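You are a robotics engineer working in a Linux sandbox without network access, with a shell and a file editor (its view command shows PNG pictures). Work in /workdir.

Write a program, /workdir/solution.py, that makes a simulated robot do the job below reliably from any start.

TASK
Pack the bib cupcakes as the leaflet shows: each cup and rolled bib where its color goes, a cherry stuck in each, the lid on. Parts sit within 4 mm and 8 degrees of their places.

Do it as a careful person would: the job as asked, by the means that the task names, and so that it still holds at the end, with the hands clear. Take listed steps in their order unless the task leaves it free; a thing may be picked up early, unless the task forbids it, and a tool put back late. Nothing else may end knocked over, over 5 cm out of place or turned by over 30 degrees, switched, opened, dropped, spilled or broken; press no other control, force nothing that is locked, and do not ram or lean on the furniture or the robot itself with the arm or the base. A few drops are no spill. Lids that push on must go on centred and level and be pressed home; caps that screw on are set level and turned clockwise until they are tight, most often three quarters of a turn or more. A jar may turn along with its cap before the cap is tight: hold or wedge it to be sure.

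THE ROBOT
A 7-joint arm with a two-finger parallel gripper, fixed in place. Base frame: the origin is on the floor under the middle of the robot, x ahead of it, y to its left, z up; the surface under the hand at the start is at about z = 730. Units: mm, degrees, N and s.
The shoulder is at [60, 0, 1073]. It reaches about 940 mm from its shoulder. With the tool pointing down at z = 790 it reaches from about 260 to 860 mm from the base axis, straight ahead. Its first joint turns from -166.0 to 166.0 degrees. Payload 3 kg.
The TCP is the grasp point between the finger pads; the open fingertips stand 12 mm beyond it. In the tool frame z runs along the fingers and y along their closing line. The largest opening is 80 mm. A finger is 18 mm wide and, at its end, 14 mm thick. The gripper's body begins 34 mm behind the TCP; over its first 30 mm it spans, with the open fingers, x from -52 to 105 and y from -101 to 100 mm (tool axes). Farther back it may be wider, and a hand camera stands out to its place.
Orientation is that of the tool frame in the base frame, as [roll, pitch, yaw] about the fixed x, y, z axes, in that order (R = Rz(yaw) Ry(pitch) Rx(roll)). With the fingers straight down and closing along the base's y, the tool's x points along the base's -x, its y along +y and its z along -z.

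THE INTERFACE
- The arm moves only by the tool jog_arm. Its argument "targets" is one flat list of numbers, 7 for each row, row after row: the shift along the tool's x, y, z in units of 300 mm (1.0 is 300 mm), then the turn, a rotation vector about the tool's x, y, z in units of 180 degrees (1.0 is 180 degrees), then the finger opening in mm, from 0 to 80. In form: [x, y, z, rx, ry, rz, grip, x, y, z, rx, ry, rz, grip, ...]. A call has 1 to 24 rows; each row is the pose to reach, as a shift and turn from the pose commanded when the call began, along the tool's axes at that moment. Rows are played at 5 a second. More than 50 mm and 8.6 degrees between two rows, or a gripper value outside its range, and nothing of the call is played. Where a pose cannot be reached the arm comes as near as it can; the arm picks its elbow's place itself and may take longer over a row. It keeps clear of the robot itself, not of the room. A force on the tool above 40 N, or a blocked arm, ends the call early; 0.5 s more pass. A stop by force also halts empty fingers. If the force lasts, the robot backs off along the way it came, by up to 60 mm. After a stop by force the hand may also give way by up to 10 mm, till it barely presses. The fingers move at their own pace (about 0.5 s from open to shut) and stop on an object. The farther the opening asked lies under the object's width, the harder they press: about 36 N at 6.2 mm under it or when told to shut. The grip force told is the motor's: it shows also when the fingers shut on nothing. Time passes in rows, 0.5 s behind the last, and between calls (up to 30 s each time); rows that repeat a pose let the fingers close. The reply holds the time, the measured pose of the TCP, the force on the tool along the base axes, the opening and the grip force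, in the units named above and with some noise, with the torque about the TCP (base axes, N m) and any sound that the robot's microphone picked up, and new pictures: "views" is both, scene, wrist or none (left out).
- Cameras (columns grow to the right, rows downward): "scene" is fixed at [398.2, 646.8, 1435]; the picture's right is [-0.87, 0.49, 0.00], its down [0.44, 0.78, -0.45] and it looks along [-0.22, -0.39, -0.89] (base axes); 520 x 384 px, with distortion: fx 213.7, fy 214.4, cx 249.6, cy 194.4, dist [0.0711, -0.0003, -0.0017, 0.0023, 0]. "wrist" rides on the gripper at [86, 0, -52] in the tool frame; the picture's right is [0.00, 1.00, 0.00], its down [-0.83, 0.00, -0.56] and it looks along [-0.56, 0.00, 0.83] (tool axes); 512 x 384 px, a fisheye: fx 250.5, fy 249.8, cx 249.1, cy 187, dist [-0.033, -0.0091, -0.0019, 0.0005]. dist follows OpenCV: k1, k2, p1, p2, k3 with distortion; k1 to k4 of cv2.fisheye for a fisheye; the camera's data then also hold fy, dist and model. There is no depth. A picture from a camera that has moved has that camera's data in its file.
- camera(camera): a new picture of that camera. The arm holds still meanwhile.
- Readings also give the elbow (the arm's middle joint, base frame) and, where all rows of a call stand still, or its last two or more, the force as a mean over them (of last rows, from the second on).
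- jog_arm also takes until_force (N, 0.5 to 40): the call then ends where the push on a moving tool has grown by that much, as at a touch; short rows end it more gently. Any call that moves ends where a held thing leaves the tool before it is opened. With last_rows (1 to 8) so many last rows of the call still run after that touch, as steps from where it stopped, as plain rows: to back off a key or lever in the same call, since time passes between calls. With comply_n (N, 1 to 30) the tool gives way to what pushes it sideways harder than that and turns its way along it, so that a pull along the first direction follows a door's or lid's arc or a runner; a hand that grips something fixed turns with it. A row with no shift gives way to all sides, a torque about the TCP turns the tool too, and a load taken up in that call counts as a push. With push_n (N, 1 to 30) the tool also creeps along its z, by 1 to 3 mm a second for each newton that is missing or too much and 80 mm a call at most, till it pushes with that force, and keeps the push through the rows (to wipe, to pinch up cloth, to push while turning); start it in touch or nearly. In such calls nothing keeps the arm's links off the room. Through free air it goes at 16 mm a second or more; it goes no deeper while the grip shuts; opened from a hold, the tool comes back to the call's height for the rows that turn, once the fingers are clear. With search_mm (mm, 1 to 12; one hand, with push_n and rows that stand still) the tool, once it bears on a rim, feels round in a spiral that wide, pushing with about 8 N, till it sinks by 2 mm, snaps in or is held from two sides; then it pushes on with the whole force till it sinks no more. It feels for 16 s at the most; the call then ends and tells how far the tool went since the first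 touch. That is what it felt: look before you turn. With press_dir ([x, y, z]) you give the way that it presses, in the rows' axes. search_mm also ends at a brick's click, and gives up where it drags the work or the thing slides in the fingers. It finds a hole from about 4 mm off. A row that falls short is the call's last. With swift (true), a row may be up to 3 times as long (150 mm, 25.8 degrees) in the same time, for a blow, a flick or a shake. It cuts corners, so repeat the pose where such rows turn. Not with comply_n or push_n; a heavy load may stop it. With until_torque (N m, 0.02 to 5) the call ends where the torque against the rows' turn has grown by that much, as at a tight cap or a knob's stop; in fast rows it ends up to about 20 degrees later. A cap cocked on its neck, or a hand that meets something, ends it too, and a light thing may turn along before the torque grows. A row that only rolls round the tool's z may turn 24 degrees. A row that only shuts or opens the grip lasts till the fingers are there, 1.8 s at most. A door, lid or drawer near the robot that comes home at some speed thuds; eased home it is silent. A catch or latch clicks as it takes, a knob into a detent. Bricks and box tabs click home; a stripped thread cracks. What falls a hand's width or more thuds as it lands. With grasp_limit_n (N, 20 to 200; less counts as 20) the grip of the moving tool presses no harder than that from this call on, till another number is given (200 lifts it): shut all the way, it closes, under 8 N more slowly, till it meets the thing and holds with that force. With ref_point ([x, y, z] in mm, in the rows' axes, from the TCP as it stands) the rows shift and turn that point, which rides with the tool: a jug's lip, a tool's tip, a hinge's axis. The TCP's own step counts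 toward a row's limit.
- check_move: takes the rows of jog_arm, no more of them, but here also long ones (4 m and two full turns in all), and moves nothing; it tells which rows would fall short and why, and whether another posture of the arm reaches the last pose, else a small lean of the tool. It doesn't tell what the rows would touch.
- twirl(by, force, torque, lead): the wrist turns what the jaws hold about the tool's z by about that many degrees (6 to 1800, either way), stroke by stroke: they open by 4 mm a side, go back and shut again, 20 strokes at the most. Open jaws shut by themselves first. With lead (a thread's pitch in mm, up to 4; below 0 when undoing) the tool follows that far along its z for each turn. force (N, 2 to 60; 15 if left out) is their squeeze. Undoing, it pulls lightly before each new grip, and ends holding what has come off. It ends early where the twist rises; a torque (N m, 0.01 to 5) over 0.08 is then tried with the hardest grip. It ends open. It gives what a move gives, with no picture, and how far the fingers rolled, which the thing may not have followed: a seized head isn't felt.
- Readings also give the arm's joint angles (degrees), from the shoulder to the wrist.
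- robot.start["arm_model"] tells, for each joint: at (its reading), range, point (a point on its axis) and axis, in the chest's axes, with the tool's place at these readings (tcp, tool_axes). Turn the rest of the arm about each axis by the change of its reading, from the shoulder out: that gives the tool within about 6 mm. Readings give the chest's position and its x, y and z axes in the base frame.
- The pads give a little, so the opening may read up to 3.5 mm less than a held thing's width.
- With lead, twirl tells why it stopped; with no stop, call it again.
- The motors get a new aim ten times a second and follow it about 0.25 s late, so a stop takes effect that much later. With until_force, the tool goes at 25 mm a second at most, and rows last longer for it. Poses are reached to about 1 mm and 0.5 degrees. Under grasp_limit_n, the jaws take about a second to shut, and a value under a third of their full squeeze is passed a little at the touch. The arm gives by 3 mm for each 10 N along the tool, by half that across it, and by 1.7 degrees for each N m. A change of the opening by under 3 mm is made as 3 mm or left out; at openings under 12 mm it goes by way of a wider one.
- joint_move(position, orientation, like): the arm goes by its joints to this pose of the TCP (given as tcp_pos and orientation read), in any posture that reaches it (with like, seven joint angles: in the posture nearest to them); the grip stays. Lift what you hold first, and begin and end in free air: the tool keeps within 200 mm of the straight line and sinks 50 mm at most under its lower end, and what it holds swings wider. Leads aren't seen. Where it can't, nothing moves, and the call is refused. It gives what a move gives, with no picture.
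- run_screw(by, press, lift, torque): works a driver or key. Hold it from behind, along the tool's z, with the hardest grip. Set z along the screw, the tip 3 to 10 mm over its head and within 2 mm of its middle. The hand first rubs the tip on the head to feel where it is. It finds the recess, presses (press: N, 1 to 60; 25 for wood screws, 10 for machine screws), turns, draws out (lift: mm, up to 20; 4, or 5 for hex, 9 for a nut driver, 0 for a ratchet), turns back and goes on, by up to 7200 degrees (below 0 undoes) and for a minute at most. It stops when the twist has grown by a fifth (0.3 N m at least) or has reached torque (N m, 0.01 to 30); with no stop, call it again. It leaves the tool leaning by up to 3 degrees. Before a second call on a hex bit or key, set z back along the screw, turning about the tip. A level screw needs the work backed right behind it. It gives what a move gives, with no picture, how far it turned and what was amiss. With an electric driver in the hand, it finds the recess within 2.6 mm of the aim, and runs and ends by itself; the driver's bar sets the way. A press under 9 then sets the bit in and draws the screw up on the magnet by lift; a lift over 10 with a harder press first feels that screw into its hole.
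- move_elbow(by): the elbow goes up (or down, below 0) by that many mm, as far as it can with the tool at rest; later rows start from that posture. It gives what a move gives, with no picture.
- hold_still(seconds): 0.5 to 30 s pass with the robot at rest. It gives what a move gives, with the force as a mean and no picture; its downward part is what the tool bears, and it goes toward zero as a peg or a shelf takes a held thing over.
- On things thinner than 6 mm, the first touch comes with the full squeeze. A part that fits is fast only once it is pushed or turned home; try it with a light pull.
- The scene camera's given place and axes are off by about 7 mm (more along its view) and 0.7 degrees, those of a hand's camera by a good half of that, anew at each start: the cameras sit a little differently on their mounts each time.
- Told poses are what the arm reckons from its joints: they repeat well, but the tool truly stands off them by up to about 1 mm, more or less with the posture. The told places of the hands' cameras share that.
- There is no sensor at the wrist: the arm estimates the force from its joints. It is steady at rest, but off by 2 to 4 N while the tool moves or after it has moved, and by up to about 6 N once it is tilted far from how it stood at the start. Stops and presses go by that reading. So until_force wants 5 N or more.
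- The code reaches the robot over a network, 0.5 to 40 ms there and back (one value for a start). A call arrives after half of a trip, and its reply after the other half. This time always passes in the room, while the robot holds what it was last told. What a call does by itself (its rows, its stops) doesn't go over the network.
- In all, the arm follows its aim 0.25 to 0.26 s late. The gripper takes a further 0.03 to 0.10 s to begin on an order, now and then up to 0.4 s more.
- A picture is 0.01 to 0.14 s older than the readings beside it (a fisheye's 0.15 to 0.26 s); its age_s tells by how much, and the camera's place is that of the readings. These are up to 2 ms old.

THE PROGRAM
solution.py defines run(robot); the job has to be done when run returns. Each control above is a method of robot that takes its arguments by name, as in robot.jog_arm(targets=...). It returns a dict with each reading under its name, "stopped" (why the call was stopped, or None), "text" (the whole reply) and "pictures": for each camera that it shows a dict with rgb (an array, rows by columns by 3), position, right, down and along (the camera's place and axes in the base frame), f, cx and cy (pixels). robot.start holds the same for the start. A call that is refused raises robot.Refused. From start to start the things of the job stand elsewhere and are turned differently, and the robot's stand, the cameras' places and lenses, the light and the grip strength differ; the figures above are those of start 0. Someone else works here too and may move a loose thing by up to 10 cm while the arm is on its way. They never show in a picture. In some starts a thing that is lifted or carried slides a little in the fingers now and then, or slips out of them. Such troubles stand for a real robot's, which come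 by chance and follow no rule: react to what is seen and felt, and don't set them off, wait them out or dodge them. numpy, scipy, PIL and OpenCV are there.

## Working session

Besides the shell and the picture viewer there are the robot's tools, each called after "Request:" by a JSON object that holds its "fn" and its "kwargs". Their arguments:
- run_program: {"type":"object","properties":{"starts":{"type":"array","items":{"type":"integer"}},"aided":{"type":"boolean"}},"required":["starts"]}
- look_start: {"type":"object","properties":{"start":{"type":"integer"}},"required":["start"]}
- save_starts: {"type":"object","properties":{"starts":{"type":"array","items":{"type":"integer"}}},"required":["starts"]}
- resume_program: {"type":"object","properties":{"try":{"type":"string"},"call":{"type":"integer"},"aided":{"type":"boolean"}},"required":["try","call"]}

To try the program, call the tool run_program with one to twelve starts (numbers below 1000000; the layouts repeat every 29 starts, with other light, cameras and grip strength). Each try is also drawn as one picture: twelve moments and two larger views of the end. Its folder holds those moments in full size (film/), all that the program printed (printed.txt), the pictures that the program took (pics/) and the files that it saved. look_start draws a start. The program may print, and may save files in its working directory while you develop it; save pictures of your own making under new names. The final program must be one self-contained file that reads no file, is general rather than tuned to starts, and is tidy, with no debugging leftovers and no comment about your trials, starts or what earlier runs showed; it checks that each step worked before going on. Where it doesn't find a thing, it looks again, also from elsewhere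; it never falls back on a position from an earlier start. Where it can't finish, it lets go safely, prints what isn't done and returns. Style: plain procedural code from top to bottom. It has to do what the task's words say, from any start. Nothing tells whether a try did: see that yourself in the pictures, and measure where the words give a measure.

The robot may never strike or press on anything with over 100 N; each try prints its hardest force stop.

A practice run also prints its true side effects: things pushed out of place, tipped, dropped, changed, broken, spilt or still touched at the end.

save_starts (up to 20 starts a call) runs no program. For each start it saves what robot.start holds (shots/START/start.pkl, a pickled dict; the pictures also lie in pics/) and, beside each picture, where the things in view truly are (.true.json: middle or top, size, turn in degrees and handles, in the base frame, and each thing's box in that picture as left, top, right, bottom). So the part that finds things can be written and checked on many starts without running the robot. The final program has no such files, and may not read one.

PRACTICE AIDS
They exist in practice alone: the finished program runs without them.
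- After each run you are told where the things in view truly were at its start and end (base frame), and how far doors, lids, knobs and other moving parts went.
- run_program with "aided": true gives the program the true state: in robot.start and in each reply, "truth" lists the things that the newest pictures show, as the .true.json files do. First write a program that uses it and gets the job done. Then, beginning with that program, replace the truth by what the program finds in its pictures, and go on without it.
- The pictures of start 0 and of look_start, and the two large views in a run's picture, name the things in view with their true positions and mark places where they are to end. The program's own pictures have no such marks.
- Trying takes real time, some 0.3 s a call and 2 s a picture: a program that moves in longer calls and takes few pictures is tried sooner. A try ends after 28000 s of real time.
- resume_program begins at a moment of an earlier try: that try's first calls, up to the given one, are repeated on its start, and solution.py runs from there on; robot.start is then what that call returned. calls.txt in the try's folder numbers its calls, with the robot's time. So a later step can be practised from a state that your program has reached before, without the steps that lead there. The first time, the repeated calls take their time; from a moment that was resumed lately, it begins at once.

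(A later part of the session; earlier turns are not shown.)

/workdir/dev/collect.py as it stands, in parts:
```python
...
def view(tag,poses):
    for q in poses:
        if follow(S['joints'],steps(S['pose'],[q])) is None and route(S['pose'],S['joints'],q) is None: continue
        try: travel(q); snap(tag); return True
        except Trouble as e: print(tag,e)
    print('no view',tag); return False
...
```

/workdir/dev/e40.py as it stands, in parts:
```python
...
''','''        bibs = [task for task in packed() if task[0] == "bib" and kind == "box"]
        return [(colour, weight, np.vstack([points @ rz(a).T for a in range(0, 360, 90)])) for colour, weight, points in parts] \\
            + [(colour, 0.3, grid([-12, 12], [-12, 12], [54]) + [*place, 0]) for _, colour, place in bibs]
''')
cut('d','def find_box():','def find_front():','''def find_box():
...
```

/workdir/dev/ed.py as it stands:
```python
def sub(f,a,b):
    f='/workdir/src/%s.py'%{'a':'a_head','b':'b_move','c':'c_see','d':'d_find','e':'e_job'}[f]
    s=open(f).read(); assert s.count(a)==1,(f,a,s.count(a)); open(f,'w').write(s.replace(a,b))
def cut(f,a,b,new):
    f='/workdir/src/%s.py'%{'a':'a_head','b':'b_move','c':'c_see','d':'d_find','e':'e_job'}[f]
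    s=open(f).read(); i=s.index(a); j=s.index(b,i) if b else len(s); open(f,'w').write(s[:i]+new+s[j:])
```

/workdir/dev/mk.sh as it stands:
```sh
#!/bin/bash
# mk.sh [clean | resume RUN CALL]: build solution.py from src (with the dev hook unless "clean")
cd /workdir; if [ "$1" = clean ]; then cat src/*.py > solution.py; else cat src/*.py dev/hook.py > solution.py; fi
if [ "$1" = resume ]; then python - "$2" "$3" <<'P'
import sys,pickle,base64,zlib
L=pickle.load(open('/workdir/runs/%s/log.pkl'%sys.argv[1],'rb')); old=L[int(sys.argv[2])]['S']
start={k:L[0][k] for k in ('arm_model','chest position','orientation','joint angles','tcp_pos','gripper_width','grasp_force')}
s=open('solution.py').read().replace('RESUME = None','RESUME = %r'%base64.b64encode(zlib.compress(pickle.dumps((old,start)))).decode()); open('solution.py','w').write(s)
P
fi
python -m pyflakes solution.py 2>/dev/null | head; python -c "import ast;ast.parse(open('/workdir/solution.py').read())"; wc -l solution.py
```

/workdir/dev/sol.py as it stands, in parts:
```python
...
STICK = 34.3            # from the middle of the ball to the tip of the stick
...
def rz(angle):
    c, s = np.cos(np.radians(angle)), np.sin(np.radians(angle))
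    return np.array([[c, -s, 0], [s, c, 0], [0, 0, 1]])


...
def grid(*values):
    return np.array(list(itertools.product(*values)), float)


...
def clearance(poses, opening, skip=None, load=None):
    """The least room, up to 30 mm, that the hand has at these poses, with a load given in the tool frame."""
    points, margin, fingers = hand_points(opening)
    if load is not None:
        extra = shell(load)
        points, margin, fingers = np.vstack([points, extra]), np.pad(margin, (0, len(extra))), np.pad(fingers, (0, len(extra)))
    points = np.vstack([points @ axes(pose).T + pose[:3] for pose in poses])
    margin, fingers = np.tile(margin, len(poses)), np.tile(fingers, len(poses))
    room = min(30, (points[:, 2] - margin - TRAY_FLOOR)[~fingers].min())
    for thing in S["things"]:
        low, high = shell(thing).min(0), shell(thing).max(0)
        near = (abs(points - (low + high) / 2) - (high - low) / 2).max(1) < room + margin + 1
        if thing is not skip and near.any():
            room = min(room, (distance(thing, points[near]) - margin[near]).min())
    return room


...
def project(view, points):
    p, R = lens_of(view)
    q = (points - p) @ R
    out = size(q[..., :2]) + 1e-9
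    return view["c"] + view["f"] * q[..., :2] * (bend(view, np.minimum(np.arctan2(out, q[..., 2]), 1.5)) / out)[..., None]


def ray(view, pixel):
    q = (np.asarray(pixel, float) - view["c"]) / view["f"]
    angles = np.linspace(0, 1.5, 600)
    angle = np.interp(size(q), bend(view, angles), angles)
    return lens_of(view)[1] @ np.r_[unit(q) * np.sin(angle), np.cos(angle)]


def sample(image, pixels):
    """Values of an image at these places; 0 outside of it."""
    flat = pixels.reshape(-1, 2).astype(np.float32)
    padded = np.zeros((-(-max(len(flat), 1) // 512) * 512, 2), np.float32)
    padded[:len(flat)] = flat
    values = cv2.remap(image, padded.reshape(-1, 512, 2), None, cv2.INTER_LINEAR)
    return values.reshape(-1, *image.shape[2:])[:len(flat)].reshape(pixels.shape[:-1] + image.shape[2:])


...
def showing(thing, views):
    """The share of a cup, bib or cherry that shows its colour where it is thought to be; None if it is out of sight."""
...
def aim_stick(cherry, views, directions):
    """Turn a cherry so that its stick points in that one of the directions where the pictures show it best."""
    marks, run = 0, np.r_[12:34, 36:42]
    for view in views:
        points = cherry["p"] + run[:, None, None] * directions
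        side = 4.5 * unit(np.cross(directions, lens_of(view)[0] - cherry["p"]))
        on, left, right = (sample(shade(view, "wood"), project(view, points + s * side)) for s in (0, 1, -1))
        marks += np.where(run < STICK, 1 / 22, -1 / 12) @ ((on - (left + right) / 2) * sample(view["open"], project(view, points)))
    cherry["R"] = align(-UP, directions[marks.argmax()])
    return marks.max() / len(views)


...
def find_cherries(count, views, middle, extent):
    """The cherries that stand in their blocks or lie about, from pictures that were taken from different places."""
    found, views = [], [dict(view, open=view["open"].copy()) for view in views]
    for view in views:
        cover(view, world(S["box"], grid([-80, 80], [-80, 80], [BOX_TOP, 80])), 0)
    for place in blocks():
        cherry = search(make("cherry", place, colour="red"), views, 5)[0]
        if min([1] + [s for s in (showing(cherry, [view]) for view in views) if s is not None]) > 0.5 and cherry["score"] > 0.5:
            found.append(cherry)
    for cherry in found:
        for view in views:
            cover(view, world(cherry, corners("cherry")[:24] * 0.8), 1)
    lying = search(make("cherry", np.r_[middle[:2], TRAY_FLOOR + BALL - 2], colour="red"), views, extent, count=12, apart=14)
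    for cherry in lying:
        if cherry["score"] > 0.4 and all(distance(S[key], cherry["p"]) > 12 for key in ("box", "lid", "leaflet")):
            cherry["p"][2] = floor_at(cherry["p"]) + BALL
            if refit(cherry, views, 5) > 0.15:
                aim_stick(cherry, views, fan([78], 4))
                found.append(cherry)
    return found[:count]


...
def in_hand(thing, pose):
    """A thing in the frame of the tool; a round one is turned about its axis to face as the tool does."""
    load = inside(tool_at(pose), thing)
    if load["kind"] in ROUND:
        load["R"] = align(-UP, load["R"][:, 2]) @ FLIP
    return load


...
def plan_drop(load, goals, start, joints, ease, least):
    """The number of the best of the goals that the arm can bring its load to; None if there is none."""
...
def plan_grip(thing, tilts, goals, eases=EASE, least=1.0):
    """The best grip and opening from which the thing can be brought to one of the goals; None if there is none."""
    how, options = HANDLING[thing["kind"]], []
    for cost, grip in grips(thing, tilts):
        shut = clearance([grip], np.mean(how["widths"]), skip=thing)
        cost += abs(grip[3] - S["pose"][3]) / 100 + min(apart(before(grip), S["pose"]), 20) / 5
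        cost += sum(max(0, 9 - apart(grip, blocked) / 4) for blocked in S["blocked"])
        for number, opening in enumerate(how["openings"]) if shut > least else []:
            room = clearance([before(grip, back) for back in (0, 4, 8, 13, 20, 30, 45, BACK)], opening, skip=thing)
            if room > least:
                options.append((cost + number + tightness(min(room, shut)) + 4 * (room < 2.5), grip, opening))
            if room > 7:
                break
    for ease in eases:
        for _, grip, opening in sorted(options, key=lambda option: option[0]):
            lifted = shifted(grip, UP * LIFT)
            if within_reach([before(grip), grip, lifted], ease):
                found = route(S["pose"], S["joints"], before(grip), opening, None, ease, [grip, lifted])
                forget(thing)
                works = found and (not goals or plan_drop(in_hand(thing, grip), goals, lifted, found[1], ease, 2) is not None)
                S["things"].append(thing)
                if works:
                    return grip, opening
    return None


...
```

```bash
cd /workdir/dev; grep -n '\bray(' *.py | grep -v '^sol.py' | head -3; cat > e44.py <<'E'
from ed import *
cut('c','def ray(view, pixel):','def sample(','')
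sub('b','''        points, margin, fingers = np.vstack([points, extra]), np.pad(margin, (0, len(extra))), np.pad(fingers, (0, len(extra)))
''','''        points = np.vstack([points, extra])
        margin, fingers = np.pad(margin, (0, len(extra))), np.pad(fingers, (0, len(extra)))
''')
sub('c','''        return [(colour, weight, np.vstack([points @ rz(a).T for a in range(0, 360, 90)])) for colour, weight, points in parts] \\
            + [(colour, 0.3, grid([-12, 12], [-12, 12], [54]) + [*place, 0]) for _, colour, place in bibs]
''','''        parts = [(colour, weight, np.vstack([points @ rz(a).T for a in range(0, 360, 90)]))
                 for colour, weight, points in parts]
        return parts + [(colour, 0.3, grid([-12, 12], [-12, 12], [54]) + [*place, 0]) for _, colour, place in bibs]
''')
sub('d','''        marks += np.where(run < STICK, 1 / 22, -1 / 12) @ ((on - (left + right) / 2) * sample(view["open"], project(view, points)))
''','''        contrast = (on - (left + right) / 2) * sample(view["open"], project(view, points))
        marks += np.where(run < STICK, 1 / 22, -1 / 12) @ contrast
''')
sub('d','''        if min([1] + [s for s in (showing(cherry, [view]) for view in views) if s is not None]) > 0.5 and cherry["score"] > 0.5:
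''','''        shares = [showing(cherry, [view]) for view in views]
        if cherry["score"] > 0.5 and all(share is None or share > 0.5 for share in shares):
''')
sub('e','''                works = found and (not goals or plan_drop(in_hand(thing, grip), goals, lifted, found[1], ease, 2) is not None)
''','''                load = in_hand(thing, grip)
                works = found and (not goals or plan_drop(load, goals, lifted, found[1], ease, 2) is not None)
''')
E
python e44.py; ./mk.sh clean; cp ../solution.py clean_v1.py; rm -rf src_v1; cp -r ../src src_v1; md5sum ../solution.py
```

```text
1902 solution.py
8706698f5b6db599d444ac2237283edd  ../solution.py
```

Request:
{"fn": "run_program", "kwargs": {"starts": [256,257,258,259,260,261,262,263,264,265,266,267]}}

```text
start 256: the program ran to its end; ended at 616 s after 317 calls; force stops 0; side effects: none; picture: runs/042_start256/film.png
truly, at the start (base frame, mm): cupcake box middle [370.0, 614.0, 748.0], turned -173.0 degrees; card insert middle [74.0, 725.0, 759.0], turned -49.0 degrees; clear lid middle [220.0, 851.0, 783.0], turned -49.0 degrees; baking cup middle [389.0, 373.0, 754.0], turned 26.0 degrees; rolled bib middle [593.0, 451.0, 763.0], turned -45.0 degrees; felt cherry pick middle [590.0, 570.0, 757.0], turned -45.0 degrees; baking cup middle [518.0, 260.0, 754.0], turned -45.0 degrees; rolled bib middle [467.0, 443.0, 763.0], turned 25.0 degrees; felt cherry pick middle [647.0, 396.0, 741.0], turned 50.0 degrees; baking cup middle [526.0, 385.0, 754.0], turned -45.0 degrees; rolled bib middle [460.0, 318.0, 763.0], turned 95.0 degrees; felt cherry pick middle [672.0, 488.0, 757.0], turned -45.0 degrees; baking cup middle [534.0, 510.0, 754.0], turned -45.0 degrees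; rolled bib middle [585.0, 326.0, 763.0], turned 165.0 degrees; felt cherry pick middle [713.0, 447.0, 757.0], turned -45.0 degrees; lid tray middle [149.0, 789.0, 736.0], turned -49.0 degrees
truly, at the end (base frame, mm): cupcake box middle [370.0, 615.0, 748.0], turned -173.0 degrees; card insert middle [371.0, 615.0, 758.0], turned 7.0 degrees; clear lid middle [370.0, 614.0, 800.0], turned -83.0 degrees; baking cup middle [325.0, 652.0, 753.0], turned 154.0 degrees; rolled bib middle [416.0, 580.0, 765.0], turned -52.0 degrees; felt cherry pick middle [406.0, 660.0, 791.0], turned -37.0 degrees; baking cup middle [335.0, 571.0, 753.0], turned -7.0 degrees; rolled bib middle [334.0, 571.0, 765.0], turned 33.0 degrees; felt cherry pick middle [334.0, 572.0, 791.0], turned -141.0 degrees; baking cup middle [407.0, 661.0, 753.0], turned -38.0 degrees; rolled bib middle [406.0, 661.0, 765.0], turned 94.0 degrees; felt cherry pick middle [325.0, 650.0, 791.0], turned -36.0 degrees; baking cup middle [416.0, 580.0, 753.0], turned -55.0 degrees; rolled bib middle [325.0, 651.0, 765.0], turned 177.0 degrees; felt cherry pick middle [416.0, 579.0, 791.0], turned -37.0 degrees; bib tray middle [555.0, 414.0, 739.0], turned -45.0 degrees
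The box is packed.

start 257: the program ran to its end; ended at 695 s after 338 calls; force stops 0; side effects: none; picture: runs/042_start257/film.png
truly, at the start (base frame, mm): cupcake box middle [484.0, 499.0, 748.0], turned -157.0 degrees; card insert middle [214.0, 606.0, 759.0], turned -48.0 degrees; clear lid middle [357.0, 735.0, 783.0], turned -48.0 degrees; baking cup middle [535.0, 238.0, 754.0], turned -46.0 degrees; rolled bib middle [745.0, 302.0, 763.0], turned 62.0 degrees; felt cherry pick middle [816.0, 268.0, 741.0], turned -20.0 degrees; baking cup middle [646.0, 93.0, 754.0], turned 161.0 degrees; rolled bib middle [602.0, 304.0, 763.0], turned 24.0 degrees; felt cherry pick middle [767.0, 388.0, 757.0], turned -46.0 degrees; baking cup middle [660.0, 244.0, 754.0], turned -46.0 degrees; rolled bib middle [605.0, 195.0, 763.0], turned 69.0 degrees; felt cherry pick middle [807.0, 346.0, 757.0], turned -46.0 degrees; baking cup middle [666.0, 348.0, 754.0], turned -31.0 degrees; rolled bib middle [706.0, 150.0, 763.0], turned -24.0 degrees; felt cherry pick middle [711.0, 398.0, 741.0], turned 58.0 degrees; lid tray middle [287.0, 672.0, 736.0], turned -48.0 degrees
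truly, at the end (base frame, mm): cupcake box middle [484.0, 500.0, 748.0], turned -157.0 degrees; card insert middle [484.0, 500.0, 758.0], turned 23.0 degrees; clear lid middle [485.0, 500.0, 800.0], turned -67.0 degrees; baking cup middle [431.0, 521.0, 753.0], turned -52.0 degrees; rolled bib middle [537.0, 479.0, 765.0], turned 55.0 degrees; felt cherry pick middle [537.0, 480.0, 791.0], turned 89.0 degrees; baking cup middle [505.0, 553.0, 753.0], turned 129.0 degrees; rolled bib middle [462.0, 446.0, 765.0], turned 18.0 degrees; felt cherry pick middle [431.0, 521.0, 791.0], turned -54.0 degrees; baking cup middle [463.0, 447.0, 753.0], turned -85.0 degrees; rolled bib middle [505.0, 554.0, 765.0], turned 75.0 degrees; felt cherry pick middle [506.0, 554.0, 791.0], turned -52.0 degrees; baking cup middle [537.0, 480.0, 753.0], turned -40.0 degrees; rolled bib middle [432.0, 522.0, 765.0], turned -18.0 degrees; felt cherry pick middle [463.0, 446.0, 791.0], turned 160.0 degrees; lid tray middle [287.0, 672.0, 736.0], turned -48.0 degrees
The box is packed.

start 258: the program ran to its end; ended at 609 s after 316 calls; force stops 0; side effects: none; picture: runs/042_start258/film.png
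truly, at the start (base frame, mm): cupcake box middle [374.0, 534.0, 748.0], turned 52.0 degrees; card insert middle [110.0, 704.0, 759.0], turned -50.0 degrees; clear lid middle [259.0, 827.0, 783.0], turned -50.0 degrees; baking cup middle [430.0, 325.0, 754.0], turned -45.0 degrees; rolled bib middle [680.0, 311.0, 763.0], turned 137.0 degrees; felt cherry pick middle [598.0, 371.0, 741.0], turned 69.0 degrees; baking cup middle [504.0, 259.0, 754.0], turned -35.0 degrees; rolled bib middle [482.0, 409.0, 763.0], turned -22.0 degrees; felt cherry pick middle [659.0, 481.0, 757.0], turned -45.0 degrees; baking cup middle [556.0, 334.0, 754.0], turned -45.0 degrees; rolled bib middle [620.0, 273.0, 763.0], turned -162.0 degrees; felt cherry pick middle [701.0, 440.0, 757.0], turned -45.0 degrees; baking cup middle [586.0, 458.0, 754.0], turned -3.0 degrees; rolled bib middle [665.0, 396.0, 763.0], turned 176.0 degrees; felt cherry pick middle [742.0, 399.0, 757.0], turned -45.0 degrees; bib tray middle [584.0, 363.0, 739.0], turned -45.0 degrees
truly, at the end (base frame, mm): cupcake box middle [373.0, 534.0, 748.0], turned 53.0 degrees; card insert middle [373.0, 534.0, 758.0], turned -127.0 degrees; clear lid middle [373.0, 533.0, 800.0], turned -37.0 degrees; baking cup middle [430.0, 542.0, 753.0], turned -53.0 degrees; rolled bib middle [315.0, 525.0, 765.0], turned 131.0 degrees; felt cherry pick middle [367.0, 590.0, 791.0], turned 97.0 degrees; baking cup middle [366.0, 591.0, 753.0], turned 50.0 degrees; rolled bib middle [366.0, 590.0, 765.0], turned -18.0 degrees; felt cherry pick middle [380.0, 476.0, 791.0], turned -36.0 degrees; baking cup middle [381.0, 476.0, 753.0], turned -66.0 degrees; rolled bib middle [380.0, 475.0, 765.0], turned -169.0 degrees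; felt cherry pick middle [315.0, 524.0, 791.0], turned -36.0 degrees; baking cup middle [316.0, 525.0, 753.0], turned -43.0 degrees; rolled bib middle [430.0, 540.0, 765.0], turned 169.0 degrees; felt cherry pick middle [431.0, 541.0, 791.0], turned -36.0 degrees; bib tray middle [584.0, 363.0, 739.0], turned -45.0 degrees
The box is packed.

start 259: the program ran to its end; ended at 967 s after 460 calls; force stops 0; side effects: none; picture: runs/042_start259/film.png
truly, at the start (base frame, mm): cupcake box middle [479.0, 521.0, 748.0], turned -137.0 degrees; card insert middle [249.0, 641.0, 759.0], turned -42.0 degrees; clear lid middle [378.0, 785.0, 783.0], turned -42.0 degrees; baking cup middle [542.0, 306.0, 754.0], turned -45.0 degrees; rolled bib middle [757.0, 366.0, 763.0], turned 135.0 degrees; felt cherry pick middle [731.0, 499.0, 757.0], turned -45.0 degrees; baking cup middle [660.0, 189.0, 754.0], turned -45.0 degrees; rolled bib middle [605.0, 357.0, 763.0], turned -78.0 degrees; felt cherry pick middle [790.0, 306.0, 741.0], turned -100.0 degrees; baking cup middle [668.0, 314.0, 754.0], turned -45.0 degrees; rolled bib middle [612.0, 256.0, 763.0], turned -162.0 degrees; felt cherry pick middle [779.0, 425.0, 741.0], turned -22.0 degrees; baking cup middle [686.0, 455.0, 754.0], turned -85.0 degrees; rolled bib middle [721.0, 240.0, 763.0], turned -37.0 degrees; felt cherry pick middle [835.0, 406.0, 741.0], turned 120.0 degrees
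truly, at the end (base frame, mm): cupcake box middle [481.0, 522.0, 748.0], turned -138.0 degrees; card insert middle [481.0, 521.0, 758.0], turned 42.0 degrees; clear lid middle [481.0, 522.0, 800.0], turned -48.0 degrees; baking cup middle [424.0, 523.0, 753.0], turned -98.0 degrees; rolled bib middle [538.0, 519.0, 765.0], turned 134.0 degrees; felt cherry pick middle [484.0, 579.0, 791.0], turned -51.0 degrees; baking cup middle [484.0, 579.0, 753.0], turned -52.0 degrees; rolled bib middle [480.0, 464.0, 765.0], turned -65.0 degrees; felt cherry pick middle [423.0, 524.0, 791.0], turned -104.0 degrees; baking cup middle [479.0, 465.0, 753.0], turned -33.0 degrees; rolled bib middle [484.0, 578.0, 765.0], turned -164.0 degrees; felt cherry pick middle [538.0, 520.0, 791.0], turned -166.0 degrees; baking cup middle [538.0, 520.0, 753.0], turned -86.0 degrees; rolled bib middle [423.0, 523.0, 765.0], turned -47.0 degrees; felt cherry pick middle [479.0, 464.0, 791.0], turned -96.0 degrees; lid tray middle [315.0, 715.0, 736.0], turned -42.0 degrees
Trouble: the tray was not found.
Trouble: the arm stopped: stopped in row 4: the held thing left the tool; the commanded pose is now the measured one.
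Trouble: the blue bib is not where it was.
Trouble: the cherry was too far out.
The box is packed.

start 260: the program ran to its end; ended at 734 s after 361 calls; force stops 0; side effects: none; picture: runs/042_start260/film.png
truly, at the start (base frame, mm): cupcake box middle [485.0, 597.0, 748.0], turned -135.0 degrees; card insert middle [139.0, 717.0, 757.0], turned 64.0 degrees; clear lid middle [332.0, 841.0, 783.0], turned -45.0 degrees; baking cup middle [517.0, 330.0, 754.0], turned -46.0 degrees; rolled bib middle [694.0, 383.0, 763.0], turned 54.0 degrees; felt cherry pick middle [729.0, 322.0, 741.0], turned -126.0 degrees; baking cup middle [633.0, 211.0, 754.0], turned -46.0 degrees; rolled bib middle [584.0, 395.0, 763.0], turned 24.0 degrees; felt cherry pick middle [690.0, 288.0, 741.0], turned -89.0 degrees; baking cup middle [642.0, 336.0, 754.0], turned -46.0 degrees; rolled bib middle [580.0, 296.0, 763.0], turned 129.0 degrees; felt cherry pick middle [743.0, 423.0, 741.0], turned 116.0 degrees; baking cup middle [651.0, 461.0, 754.0], turned -46.0 degrees; rolled bib middle [799.0, 341.0, 763.0], turned -81.0 degrees; felt cherry pick middle [830.0, 397.0, 757.0], turned -46.0 degrees
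truly, at the end (base frame, mm): cupcake box middle [485.0, 597.0, 748.0], turned -135.0 degrees; card insert middle [484.0, 596.0, 758.0], turned 45.0 degrees; clear lid middle [484.0, 596.0, 800.0], turned 45.0 degrees; baking cup middle [428.0, 595.0, 753.0], turned -90.0 degrees; rolled bib middle [542.0, 596.0, 765.0], turned 55.0 degrees; felt cherry pick middle [543.0, 596.0, 791.0], turned -137.0 degrees; baking cup middle [485.0, 654.0, 753.0], turned -45.0 degrees; rolled bib middle [483.0, 539.0, 765.0], turned 25.0 degrees; felt cherry pick middle [426.0, 594.0, 791.0], turned -165.0 degrees; baking cup middle [485.0, 539.0, 753.0], turned 30.0 degrees; rolled bib middle [485.0, 652.0, 765.0], turned 133.0 degrees; felt cherry pick middle [483.0, 540.0, 791.0], turned 90.0 degrees; baking cup middle [542.0, 596.0, 753.0], turned -44.0 degrees; rolled bib middle [426.0, 595.0, 765.0], turned -78.0 degrees; felt cherry pick middle [486.0, 653.0, 791.0], turned -60.0 degrees; bib tray middle [672.0, 365.0, 739.0], turned -46.0 degrees
Trouble: the arm stopped: stopped in row 3: the held thing left the tool; the commanded pose is now the measured one.
The box is packed.

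start 261: the program ran to its end; ended at 657 s after 324 calls; force stops 0; side effects: none; picture: runs/042_start261/film.png
truly, at the start (base frame, mm): cupcake box middle [387.0, 505.0, 748.0], turned 91.0 degrees; card insert middle [129.0, 689.0, 759.0], turned -44.0 degrees; clear lid middle [262.0, 828.0, 783.0], turned -44.0 degrees; baking cup middle [472.0, 306.0, 754.0], turned -45.0 degrees; rolled bib middle [663.0, 380.0, 763.0], turned -45.0 degrees; felt cherry pick middle [661.0, 500.0, 757.0], turned -45.0 degrees; baking cup middle [596.0, 185.0, 754.0], turned 56.0 degrees; rolled bib middle [564.0, 380.0, 763.0], turned 27.0 degrees; felt cherry pick middle [750.0, 338.0, 741.0], turned -16.0 degrees; baking cup middle [597.0, 314.0, 754.0], turned -45.0 degrees; rolled bib middle [530.0, 247.0, 763.0], turned 95.0 degrees; felt cherry pick middle [743.0, 418.0, 757.0], turned -45.0 degrees; baking cup middle [605.0, 439.0, 754.0], turned -45.0 degrees; rolled bib middle [681.0, 251.0, 763.0], turned -177.0 degrees; felt cherry pick middle [710.0, 325.0, 741.0], turned -103.0 degrees; bib tray middle [626.0, 343.0, 739.0], turned -45.0 degrees
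truly, at the end (base frame, mm): cupcake box middle [386.0, 505.0, 748.0], turned 91.0 degrees; card insert middle [386.0, 505.0, 758.0], turned -88.0 degrees; clear lid middle [386.0, 506.0, 800.0], turned -89.0 degrees; baking cup middle [426.0, 547.0, 753.0], turned -10.0 degrees; rolled bib middle [348.0, 464.0, 765.0], turned -44.0 degrees; felt cherry pick middle [425.0, 547.0, 791.0], turned -42.0 degrees; baking cup middle [427.0, 465.0, 753.0], turned 176.0 degrees; rolled bib middle [344.0, 544.0, 765.0], turned 31.0 degrees; felt cherry pick middle [343.0, 545.0, 791.0], turned -54.0 degrees; baking cup middle [344.0, 545.0, 753.0], turned -46.0 degrees; rolled bib middle [427.0, 465.0, 765.0], turned 100.0 degrees; felt cherry pick middle [427.0, 464.0, 791.0], turned -43.0 degrees; baking cup middle [348.0, 463.0, 753.0], turned -58.0 degrees; rolled bib middle [425.0, 548.0, 765.0], turned -173.0 degrees; felt cherry pick middle [349.0, 464.0, 791.0], turned -98.0 degrees; bib tray middle [626.0, 343.0, 739.0], turned -45.0 degrees
The box is packed.

start 262: the program ran to its end; ended at 853 s after 399 calls; force stops 0; side effects: none; picture: runs/042_start262/film.png
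truly, at the start (base frame, mm): cupcake box middle [446.0, 438.0, 748.0], turned 128.0 degrees; card insert middle [110.0, 611.0, 757.0], turned 58.0 degrees; clear lid middle [334.0, 689.0, 783.0], turned -47.0 degrees; baking cup middle [496.0, 207.0, 754.0], turned -47.0 degrees; rolled bib middle [689.0, 276.0, 763.0], turned -47.0 degrees; felt cherry pick middle [690.0, 395.0, 757.0], turned -47.0 degrees; baking cup middle [610.0, 87.0, 754.0], turned -47.0 degrees; rolled bib middle [557.0, 282.0, 763.0], turned 9.0 degrees; felt cherry pick middle [772.0, 271.0, 741.0], turned -176.0 degrees; baking cup middle [619.0, 228.0, 754.0], turned 7.0 degrees; rolled bib middle [550.0, 132.0, 763.0], turned 57.0 degrees; felt cherry pick middle [813.0, 238.0, 744.0], turned -114.0 degrees; baking cup middle [632.0, 336.0, 754.0], turned -47.0 degrees; rolled bib middle [683.0, 168.0, 763.0], turned -102.0 degrees; felt cherry pick middle [755.0, 187.0, 744.0], turned -121.0 degrees; bib tray middle [651.0, 240.0, 739.0], turned -47.0 degrees
truly, at the end (base frame, mm): cupcake box middle [446.0, 438.0, 748.0], turned 128.0 degrees; card insert middle [446.0, 438.0, 758.0], turned -52.0 degrees; clear lid middle [447.0, 438.0, 800.0], turned -52.0 degrees; baking cup middle [453.0, 495.0, 753.0], turned 35.0 degrees; rolled bib middle [439.0, 378.0, 765.0], turned -41.0 degrees; felt cherry pick middle [503.0, 430.0, 791.0], turned -55.0 degrees; baking cup middle [503.0, 430.0, 753.0], turned -41.0 degrees; rolled bib middle [390.0, 443.0, 765.0], turned 15.0 degrees; felt cherry pick middle [390.0, 443.0, 791.0], turned -172.0 degrees; baking cup middle [389.0, 444.0, 753.0], turned -29.0 degrees; rolled bib middle [503.0, 431.0, 765.0], turned 64.0 degrees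; felt cherry pick middle [439.0, 379.0, 791.0], turned 152.0 degrees; baking cup middle [439.0, 379.0, 753.0], turned -39.0 degrees; rolled bib middle [453.0, 495.0, 765.0], turned -109.0 degrees; felt cherry pick middle [454.0, 495.0, 791.0], turned -98.0 degrees; lid tray middle [265.0, 625.0, 736.0], turned -47.0 degrees
The box is packed.

start 263: the program ran to its end; ended at 886 s after 418 calls; force stops 0; side effects: none; picture: runs/042_start263/film.png
truly, at the start (base frame, mm): cupcake box middle [377.0, 544.0, 748.0], turned 170.0 degrees; card insert middle [123.0, 687.0, 759.0], turned -53.0 degrees; clear lid middle [277.0, 802.0, 783.0], turned -53.0 degrees; baking cup middle [467.0, 318.0, 754.0], turned 91.0 degrees; rolled bib middle [658.0, 366.0, 763.0], turned 65.0 degrees; felt cherry pick middle [620.0, 496.0, 741.0], turned 134.0 degrees; baking cup middle [606.0, 177.0, 754.0], turned -24.0 degrees; rolled bib middle [538.0, 373.0, 763.0], turned 25.0 degrees; felt cherry pick middle [686.0, 434.0, 741.0], turned -143.0 degrees; baking cup middle [597.0, 314.0, 754.0], turned -45.0 degrees; rolled bib middle [563.0, 242.0, 763.0], turned -146.0 degrees; felt cherry pick middle [699.0, 302.0, 741.0], turned 176.0 degrees; baking cup middle [605.0, 439.0, 754.0], turned -45.0 degrees; rolled bib middle [655.0, 255.0, 763.0], turned 165.0 degrees; felt cherry pick middle [734.0, 375.0, 741.0], turned -133.0 degrees; bib tray middle [626.0, 343.0, 739.0], turned -45.0 degrees
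truly, at the end (base frame, mm): cupcake box middle [376.0, 544.0, 748.0], turned 170.0 degrees; card insert middle [377.0, 545.0, 758.0], turned -11.0 degrees; clear lid middle [375.0, 544.0, 800.0], turned -10.0 degrees; baking cup middle [344.0, 592.0, 753.0], turned 81.0 degrees; rolled bib middle [409.0, 498.0, 765.0], turned 70.0 degrees; felt cherry pick middle [330.0, 513.0, 791.0], turned -159.0 degrees; baking cup middle [424.0, 577.0, 753.0], turned -111.0 degrees; rolled bib middle [330.0, 512.0, 765.0], turned 29.0 degrees; felt cherry pick middle [409.0, 497.0, 791.0], turned -130.0 degrees; baking cup middle [330.0, 513.0, 753.0], turned -11.0 degrees; rolled bib middle [423.0, 576.0, 765.0], turned -140.0 degrees; felt cherry pick middle [422.0, 576.0, 791.0], turned -116.0 degrees; baking cup middle [408.0, 498.0, 753.0], turned -2.0 degrees; rolled bib middle [346.0, 592.0, 765.0], turned 169.0 degrees; felt cherry pick middle [345.0, 592.0, 791.0], turned -117.0 degrees; lid tray middle [202.0, 746.0, 736.0], turned -53.0 degrees
Trouble: the arm stopped: stopped in row 4: the held thing left the tool; the commanded pose is now the measured one.
The box is packed.

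start 264: the program ran to its end; ended at 679 s after 338 calls; force stops 0; side effects: none; picture: runs/042_start264/film.png
truly, at the start (base frame, mm): cupcake box middle [332.0, 527.0, 748.0], turned 40.0 degrees; card insert middle [88.0, 643.0, 759.0], turned -50.0 degrees; clear lid middle [237.0, 766.0, 783.0], turned -50.0 degrees; baking cup middle [401.0, 306.0, 754.0], turned -45.0 degrees; rolled bib middle [596.0, 361.0, 763.0], turned 45.0 degrees; felt cherry pick middle [590.0, 500.0, 757.0], turned -45.0 degrees; baking cup middle [571.0, 233.0, 754.0], turned -120.0 degrees; rolled bib middle [467.0, 373.0, 763.0], turned 25.0 degrees; felt cherry pick middle [631.0, 458.0, 757.0], turned -45.0 degrees; baking cup middle [526.0, 314.0, 754.0], turned -45.0 degrees; rolled bib middle [460.0, 247.0, 763.0], turned 95.0 degrees; felt cherry pick middle [672.0, 418.0, 757.0], turned -45.0 degrees; baking cup middle [522.0, 445.0, 754.0], turned -14.0 degrees; rolled bib middle [638.0, 279.0, 763.0], turned -62.0 degrees; felt cherry pick middle [662.0, 341.0, 741.0], turned 123.0 degrees; bib tray middle [555.0, 343.0, 739.0], turned -45.0 degrees
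truly, at the end (base frame, mm): cupcake box middle [332.0, 527.0, 748.0], turned 40.0 degrees; card insert middle [332.0, 527.0, 758.0], turned -140.0 degrees; clear lid middle [333.0, 526.0, 800.0], turned -50.0 degrees; baking cup middle [274.0, 533.0, 753.0], turned -99.0 degrees; rolled bib middle [275.0, 533.0, 765.0], turned 38.0 degrees; felt cherry pick middle [275.0, 532.0, 791.0], turned -49.0 degrees; baking cup middle [326.0, 470.0, 753.0], turned -51.0 degrees; rolled bib middle [337.0, 583.0, 765.0], turned 17.0 degrees; felt cherry pick middle [387.0, 521.0, 791.0], turned -49.0 degrees; baking cup middle [337.0, 584.0, 753.0], turned -34.0 degrees; rolled bib middle [326.0, 469.0, 765.0], turned 88.0 degrees; felt cherry pick middle [326.0, 468.0, 791.0], turned -49.0 degrees; baking cup middle [389.0, 522.0, 753.0], turned -21.0 degrees; rolled bib middle [388.0, 522.0, 765.0], turned -66.0 degrees; felt cherry pick middle [336.0, 584.0, 791.0], turned -153.0 degrees; lid tray middle [164.0, 706.0, 736.0], turned -50.0 degrees
The box is packed.

start 265: the program ran to its end; ended at 859 s after 397 calls; force stops 0; side effects: none; picture: runs/042_start265/film.png
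truly, at the start (base frame, mm): cupcake box middle [344.0, 576.0, 748.0], turned -106.0 degrees; card insert middle [95.0, 718.0, 759.0], turned -52.0 degrees; clear lid middle [248.0, 837.0, 783.0], turned -52.0 degrees; baking cup middle [444.0, 323.0, 754.0], turned -45.0 degrees; rolled bib middle [623.0, 385.0, 763.0], turned -105.0 degrees; felt cherry pick middle [663.0, 443.0, 741.0], turned 43.0 degrees; baking cup middle [580.0, 212.0, 754.0], turned -144.0 degrees; rolled bib middle [530.0, 393.0, 763.0], turned -48.0 degrees; felt cherry pick middle [664.0, 337.0, 741.0], turned 114.0 degrees; baking cup middle [569.0, 331.0, 754.0], turned -45.0 degrees; rolled bib middle [503.0, 264.0, 763.0], turned 95.0 degrees; felt cherry pick middle [745.0, 361.0, 741.0], turned 39.0 degrees; baking cup middle [577.0, 456.0, 754.0], turned -45.0 degrees; rolled bib middle [628.0, 272.0, 763.0], turned 165.0 degrees; felt cherry pick middle [725.0, 325.0, 741.0], turned 124.0 degrees; bib tray middle [598.0, 360.0, 739.0], turned -45.0 degrees
truly, at the end (base frame, mm): cupcake box middle [344.0, 576.0, 748.0], turned -106.0 degrees; card insert middle [345.0, 576.0, 758.0], turned -106.0 degrees; clear lid middle [344.0, 576.0, 800.0], turned -106.0 degrees; baking cup middle [296.0, 547.0, 753.0], turned -60.0 degrees; rolled bib middle [394.0, 604.0, 765.0], turned -106.0 degrees; felt cherry pick middle [294.0, 548.0, 791.0], turned -152.0 degrees; baking cup middle [317.0, 625.0, 753.0], turned -160.0 degrees; rolled bib middle [372.0, 525.0, 765.0], turned -46.0 degrees; felt cherry pick middle [317.0, 625.0, 791.0], turned 107.0 degrees; baking cup middle [372.0, 526.0, 753.0], turned 74.0 degrees; rolled bib middle [317.0, 625.0, 765.0], turned 93.0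 degrees; felt cherry pick middle [393.0, 604.0, 791.0], turned -155.0 degrees; baking cup middle [395.0, 604.0, 753.0], turned -29.0 degrees; rolled bib middle [294.0, 547.0, 765.0], turned 166.0 degrees; felt cherry pick middle [373.0, 526.0, 791.0], turned 104.0 degrees; lid tray middle [174.0, 779.0, 736.0], turned -52.0 degrees
The box is packed.

start 266: the program ran to its end; ended at 869 s after 403 calls; force stops 0; side effects: none; picture: runs/042_start266/film.png
truly, at the start (base frame, mm): cupcake box middle [368.0, 553.0, 748.0], turned 107.0 degrees; card insert middle [172.0, 700.0, 759.0], turned -44.0 degrees; clear lid middle [306.0, 839.0, 783.0], turned -44.0 degrees; baking cup middle [507.0, 342.0, 754.0], turned -45.0 degrees; rolled bib middle [699.0, 416.0, 763.0], turned -45.0 degrees; felt cherry pick middle [768.0, 372.0, 741.0], turned 165.0 degrees; baking cup middle [615.0, 201.0, 754.0], turned -19.0 degrees; rolled bib middle [573.0, 408.0, 763.0], turned 25.0 degrees; felt cherry pick middle [682.0, 511.0, 741.0], turned 53.0 degrees; baking cup middle [632.0, 349.0, 754.0], turned -45.0 degrees; rolled bib middle [566.0, 283.0, 763.0], turned 95.0 degrees; felt cherry pick middle [743.0, 437.0, 741.0], turned -174.0 degrees; baking cup middle [643.0, 462.0, 754.0], turned 135.0 degrees; rolled bib middle [691.0, 291.0, 763.0], turned 165.0 degrees; felt cherry pick middle [713.0, 475.0, 741.0], turned 6.0 degrees; bib tray middle [661.0, 378.0, 739.0], turned -45.0 degrees
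truly, at the end (base frame, mm): cupcake box middle [367.0, 552.0, 748.0], turned 107.0 degrees; card insert middle [368.0, 553.0, 758.0], turned -73.0 degrees; clear lid middle [367.0, 551.0, 800.0], turned 17.0 degrees; baking cup middle [395.0, 602.0, 753.0], turned 7.0 degrees; rolled bib middle [340.0, 502.0, 765.0], turned -43.0 degrees; felt cherry pick middle [417.0, 524.0, 791.0], turned -163.0 degrees; baking cup middle [419.0, 525.0, 753.0], turned -91.0 degrees; rolled bib middle [317.0, 579.0, 765.0], turned 26.0 degrees; felt cherry pick middle [317.0, 580.0, 791.0], turned 4.0 degrees; baking cup middle [318.0, 580.0, 753.0], turned -43.0 degrees; rolled bib middle [418.0, 524.0, 765.0], turned 98.0 degrees; felt cherry pick middle [395.0, 603.0, 791.0], turned -131.0 degrees; baking cup middle [341.0, 502.0, 753.0], turned 130.0 degrees; rolled bib middle [395.0, 602.0, 765.0], turned 166.0 degrees; felt cherry pick middle [340.0, 503.0, 791.0], turned -157.0 degrees; lid tray middle [241.0, 772.0, 736.0], turned -44.0 degrees
Trouble: the yellow bib is not where it was.
Trouble: row 1 steps farther than a row can; nothing moved.
The box is packed.

start 267: the program ran to its end; ended at 647 s after 331 calls; force stops 0; side effects: none; picture: runs/042_start267/film.png
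truly, at the start (base frame, mm): cupcake box middle [281.0, 506.0, 748.0], turned 133.0 degrees; card insert middle [30.0, 619.0, 759.0], turned -45.0 degrees; clear lid middle [166.0, 756.0, 783.0], turned -45.0 degrees; baking cup middle [519.0, 424.0, 754.0], turned 38.0 degrees; rolled bib middle [557.0, 345.0, 763.0], turned -45.0 degrees; felt cherry pick middle [582.0, 268.0, 741.0], turned 170.0 degrees; baking cup middle [470.0, 177.0, 754.0], turned -124.0 degrees; rolled bib middle [389.0, 314.0, 763.0], turned -156.0 degrees; felt cherry pick middle [596.0, 423.0, 757.0], turned -45.0 degrees; baking cup middle [502.0, 291.0, 754.0], turned -114.0 degrees; rolled bib middle [351.0, 254.0, 763.0], turned 49.0 degrees; felt cherry pick middle [637.0, 382.0, 757.0], turned -45.0 degrees; baking cup middle [624.0, 309.0, 754.0], turned -146.0 degrees; rolled bib middle [549.0, 220.0, 763.0], turned 165.0 degrees; felt cherry pick middle [678.0, 341.0, 757.0], turned -45.0 degrees
truly, at the end (base frame, mm): cupcake box middle [282.0, 507.0, 748.0], turned 133.0 degrees; card insert middle [282.0, 506.0, 758.0], turned -47.0 degrees; clear lid middle [282.0, 507.0, 800.0], turned -47.0 degrees; rolled bib middle [280.0, 449.0, 765.0], turned -48.0 degrees; felt cherry pick middle [224.0, 509.0, 791.0], turned -152.0 degrees; baking cup middle [225.0, 508.0, 753.0], turned -119.0 degrees; rolled bib middle [224.0, 509.0, 765.0], turned -156.0 degrees; felt cherry pick middle [285.0, 564.0, 791.0], turned -46.0 degrees; baking cup middle [338.0, 503.0, 753.0], turned -13.0 degrees; rolled bib middle [339.0, 504.0, 765.0], turned 31.0 degrees; felt cherry pick middle [339.0, 503.0, 791.0], turned -46.0 degrees; baking cup middle [279.0, 450.0, 753.0], turned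 -69.0 degrees; rolled bib middle [285.0, 565.0, 765.0], turned 156.0 degrees; felt cherry pick middle [280.0, 448.0, 791.0], turned -45.0 degrees; lid tray middle [100.0, 689.0, 736.0], turned -45.0 degrees; bib cupcake leaflet middle [513.0, 732.0, 863.0], turned -45.0 degrees
The box is packed.
```

```bash
cd /workdir/dev; cat > meas.py <<'E'
import numpy as np,sys
def check(D):
    for k,(box,ins,lid,cups,bibs,cher) in D.items():
        a=np.radians(box[2]); R=np.array([[np.cos(a),-np.sin(a)],[np.sin(a),np.cos(a)]]); c=np.array(box[:2])
        def off(P):
            q=(np.array(P,float).reshape(-1,2)-c)@R
            assert len({tuple(np.sign(x)) for x in q})==len(q)
            return '%.1f(%d)'%(np.linalg.norm(abs(q)-40.5,axis=1).max(),len(q))
        w=lambda x:abs((x-box[2]+45)%90-45)
        print(k,'insert %.1f/%d deg'%(np.linalg.norm(ins[:2]-c),w(ins[2])),'lid %.1f/%d deg'%(np.linalg.norm(lid[:2]-c),w(lid[2])),'cups',off(cups),'bibs',off(bibs),'cherries',off(cher))
if __name__=='__main__': check({
256:((370,615,-173),(371,615,7),(370,614,-83),(325,652,335,571,407,661,416,580),(416,580,334,571,406,661,325,651),(406,660,334,572,325,650,416,579)),
257:((484,500,-157),(484,500,23),(485,500,-67),(431,521,505,553,463,447,537,480),(537,479,462,446,505,554,432,522),(537,480,431,521,506,554,463,446)),
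258:((373,534,53),(373,534,-127),(373,533,-37),(430,542,366,591,381,476,316,525),(315,525,366,590,380,475,430,540),(367,590,380,476,315,524,431,541)),
259:((481,522,-138),(481,521,42),(481,522,-48),(424,523,484,579,479,465,538,520),(538,519,480,464,484,578,423,523),(484,579,423,524,538,520,479,464)),
260:((485,597,-135),(484,596,45),(484,596,45),(428,595,485,654,485,539,542,596),(542,596,483,539,485,652,426,595),(543,596,426,594,483,540,486,653)),
261:((386,505,91),(386,505,-88),(386,506,-89),(426,547,427,465,344,545,348,463),(348,464,344,544,427,465,425,548),(425,547,343,545,427,464,349,464)),
262:((446,438,128),(446,438,-52),(447,438,-52),(453,495,503,430,389,444,439,379),(439,378,390,443,503,431,453,495),(503,430,390,443,439,379,454,495)),
263:((376,544,170),(377,545,-11),(375,544,-10),(344,592,424,577,330,513,408,498),(409,498,330,512,423,576,346,592),(330,513,409,497,422,576,345,592)),
264:((332,527,40),(332,527,-140),(333,526,-50),(274,533,326,470,337,584,389,522),(275,533,337,583,326,469,388,522),(275,532,387,521,326,468,336,584)),
265:((344,576,-106),(345,576,-106),(344,576,-106),(296,547,317,625,372,526,395,604),(394,604,372,525,317,625,294,547),(294,548,317,625,393,604,373,526)),
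266:((367,552,107),(368,553,-73),(367,551,17),(395,602,419,525,318,580,341,502),(340,502,317,579,418,524,395,602),(417,524,317,580,395,603,340,503)),
267:((282,507,133),(282,506,-47),(282,507,-47),(225,508,338,503,279,450),(280,449,224,509,339,504,285,565),(224,509,285,564,339,503,280,448)),
})
E
python meas.py; cd ../runs; ls 042_start266 042_start266/film; grep -n -i -B4 -A2 'refus\|nothing moved' 042_start266/calls.txt | cut -c1-260; head -14 042_start259/calls.txt | cut -c1-150
```

```text
256 insert 1.0/0 deg lid 1.0/0 deg cups 1.9(4) bibs 1.4(4) cherries 2.3(4)
257 insert 0.0/0 deg lid 1.0/0 deg cups 1.5(4) bibs 1.2(4) cherries 1.5(4)
258 insert 0.0/0 deg lid 1.0/0 deg cups 1.3(4) bibs 2.5(4) cherries 2.4(4)
259 insert 1.0/0 deg lid 0.0/0 deg cups 2.0(4) bibs 2.2(4) cherries 1.3(4)
260 insert 1.4/0 deg lid 1.4/0 deg cups 2.0(4) bibs 2.6(4) cherries 3.5(4)
261 insert 0.0/1 deg lid 1.0/0 deg cups 2.0(4) bibs 2.0(4) cherries 2.8(4)
262 insert 0.0/0 deg lid 1.0/0 deg cups 2.2(4) bibs 3.2(4) cherries 2.2(4)
263 insert 1.4/1 deg lid 1.0/0 deg cups 2.1(4) bibs 3.1(4) cherries 2.1(4)
264 insert 0.0/0 deg lid 1.4/0 deg cups 1.4(4) bibs 1.4(4) cherries 2.3(4)
265 insert 1.0/0 deg lid 0.0/0 deg cups 2.4(4) bibs 1.3(4) cherries 1.3(4)
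266 insert 1.4/0 deg lid 1.0/0 deg cups 1.9(4) bibs 1.2(4) cherries 1.6(4)
267 insert 1.0/0 deg lid 0.0/0 deg cups 2.4(3) bibs 1.3(4) cherries 2.0(4)
042_start266:
calls.txt
film
film.png
pics
printed.txt
solution.py

042_start266/film:
00_0s.png
01_43s.png
02_74s.png
03_115s.png
04_147s.png
05_216s.png
06_270s.png
07_380s.png
08_471s.png
09_659s.png
10_775s.png
11_869s.png
1 1.5 s jog_arm
2 2.0 s camera
3 4.9 s jog_arm
4 5.3 s camera
5 7.5 s jog_arm
6 7.9 s camera
7 11.3 s jog_arm
8 12.7 s joint_move
9 13.1 s camera
10 17.6 s jog_arm
11 19.2 s joint_move
12 19.6 s camera
13 24.5 s jog_arm
14 26.4 s joint_move
```

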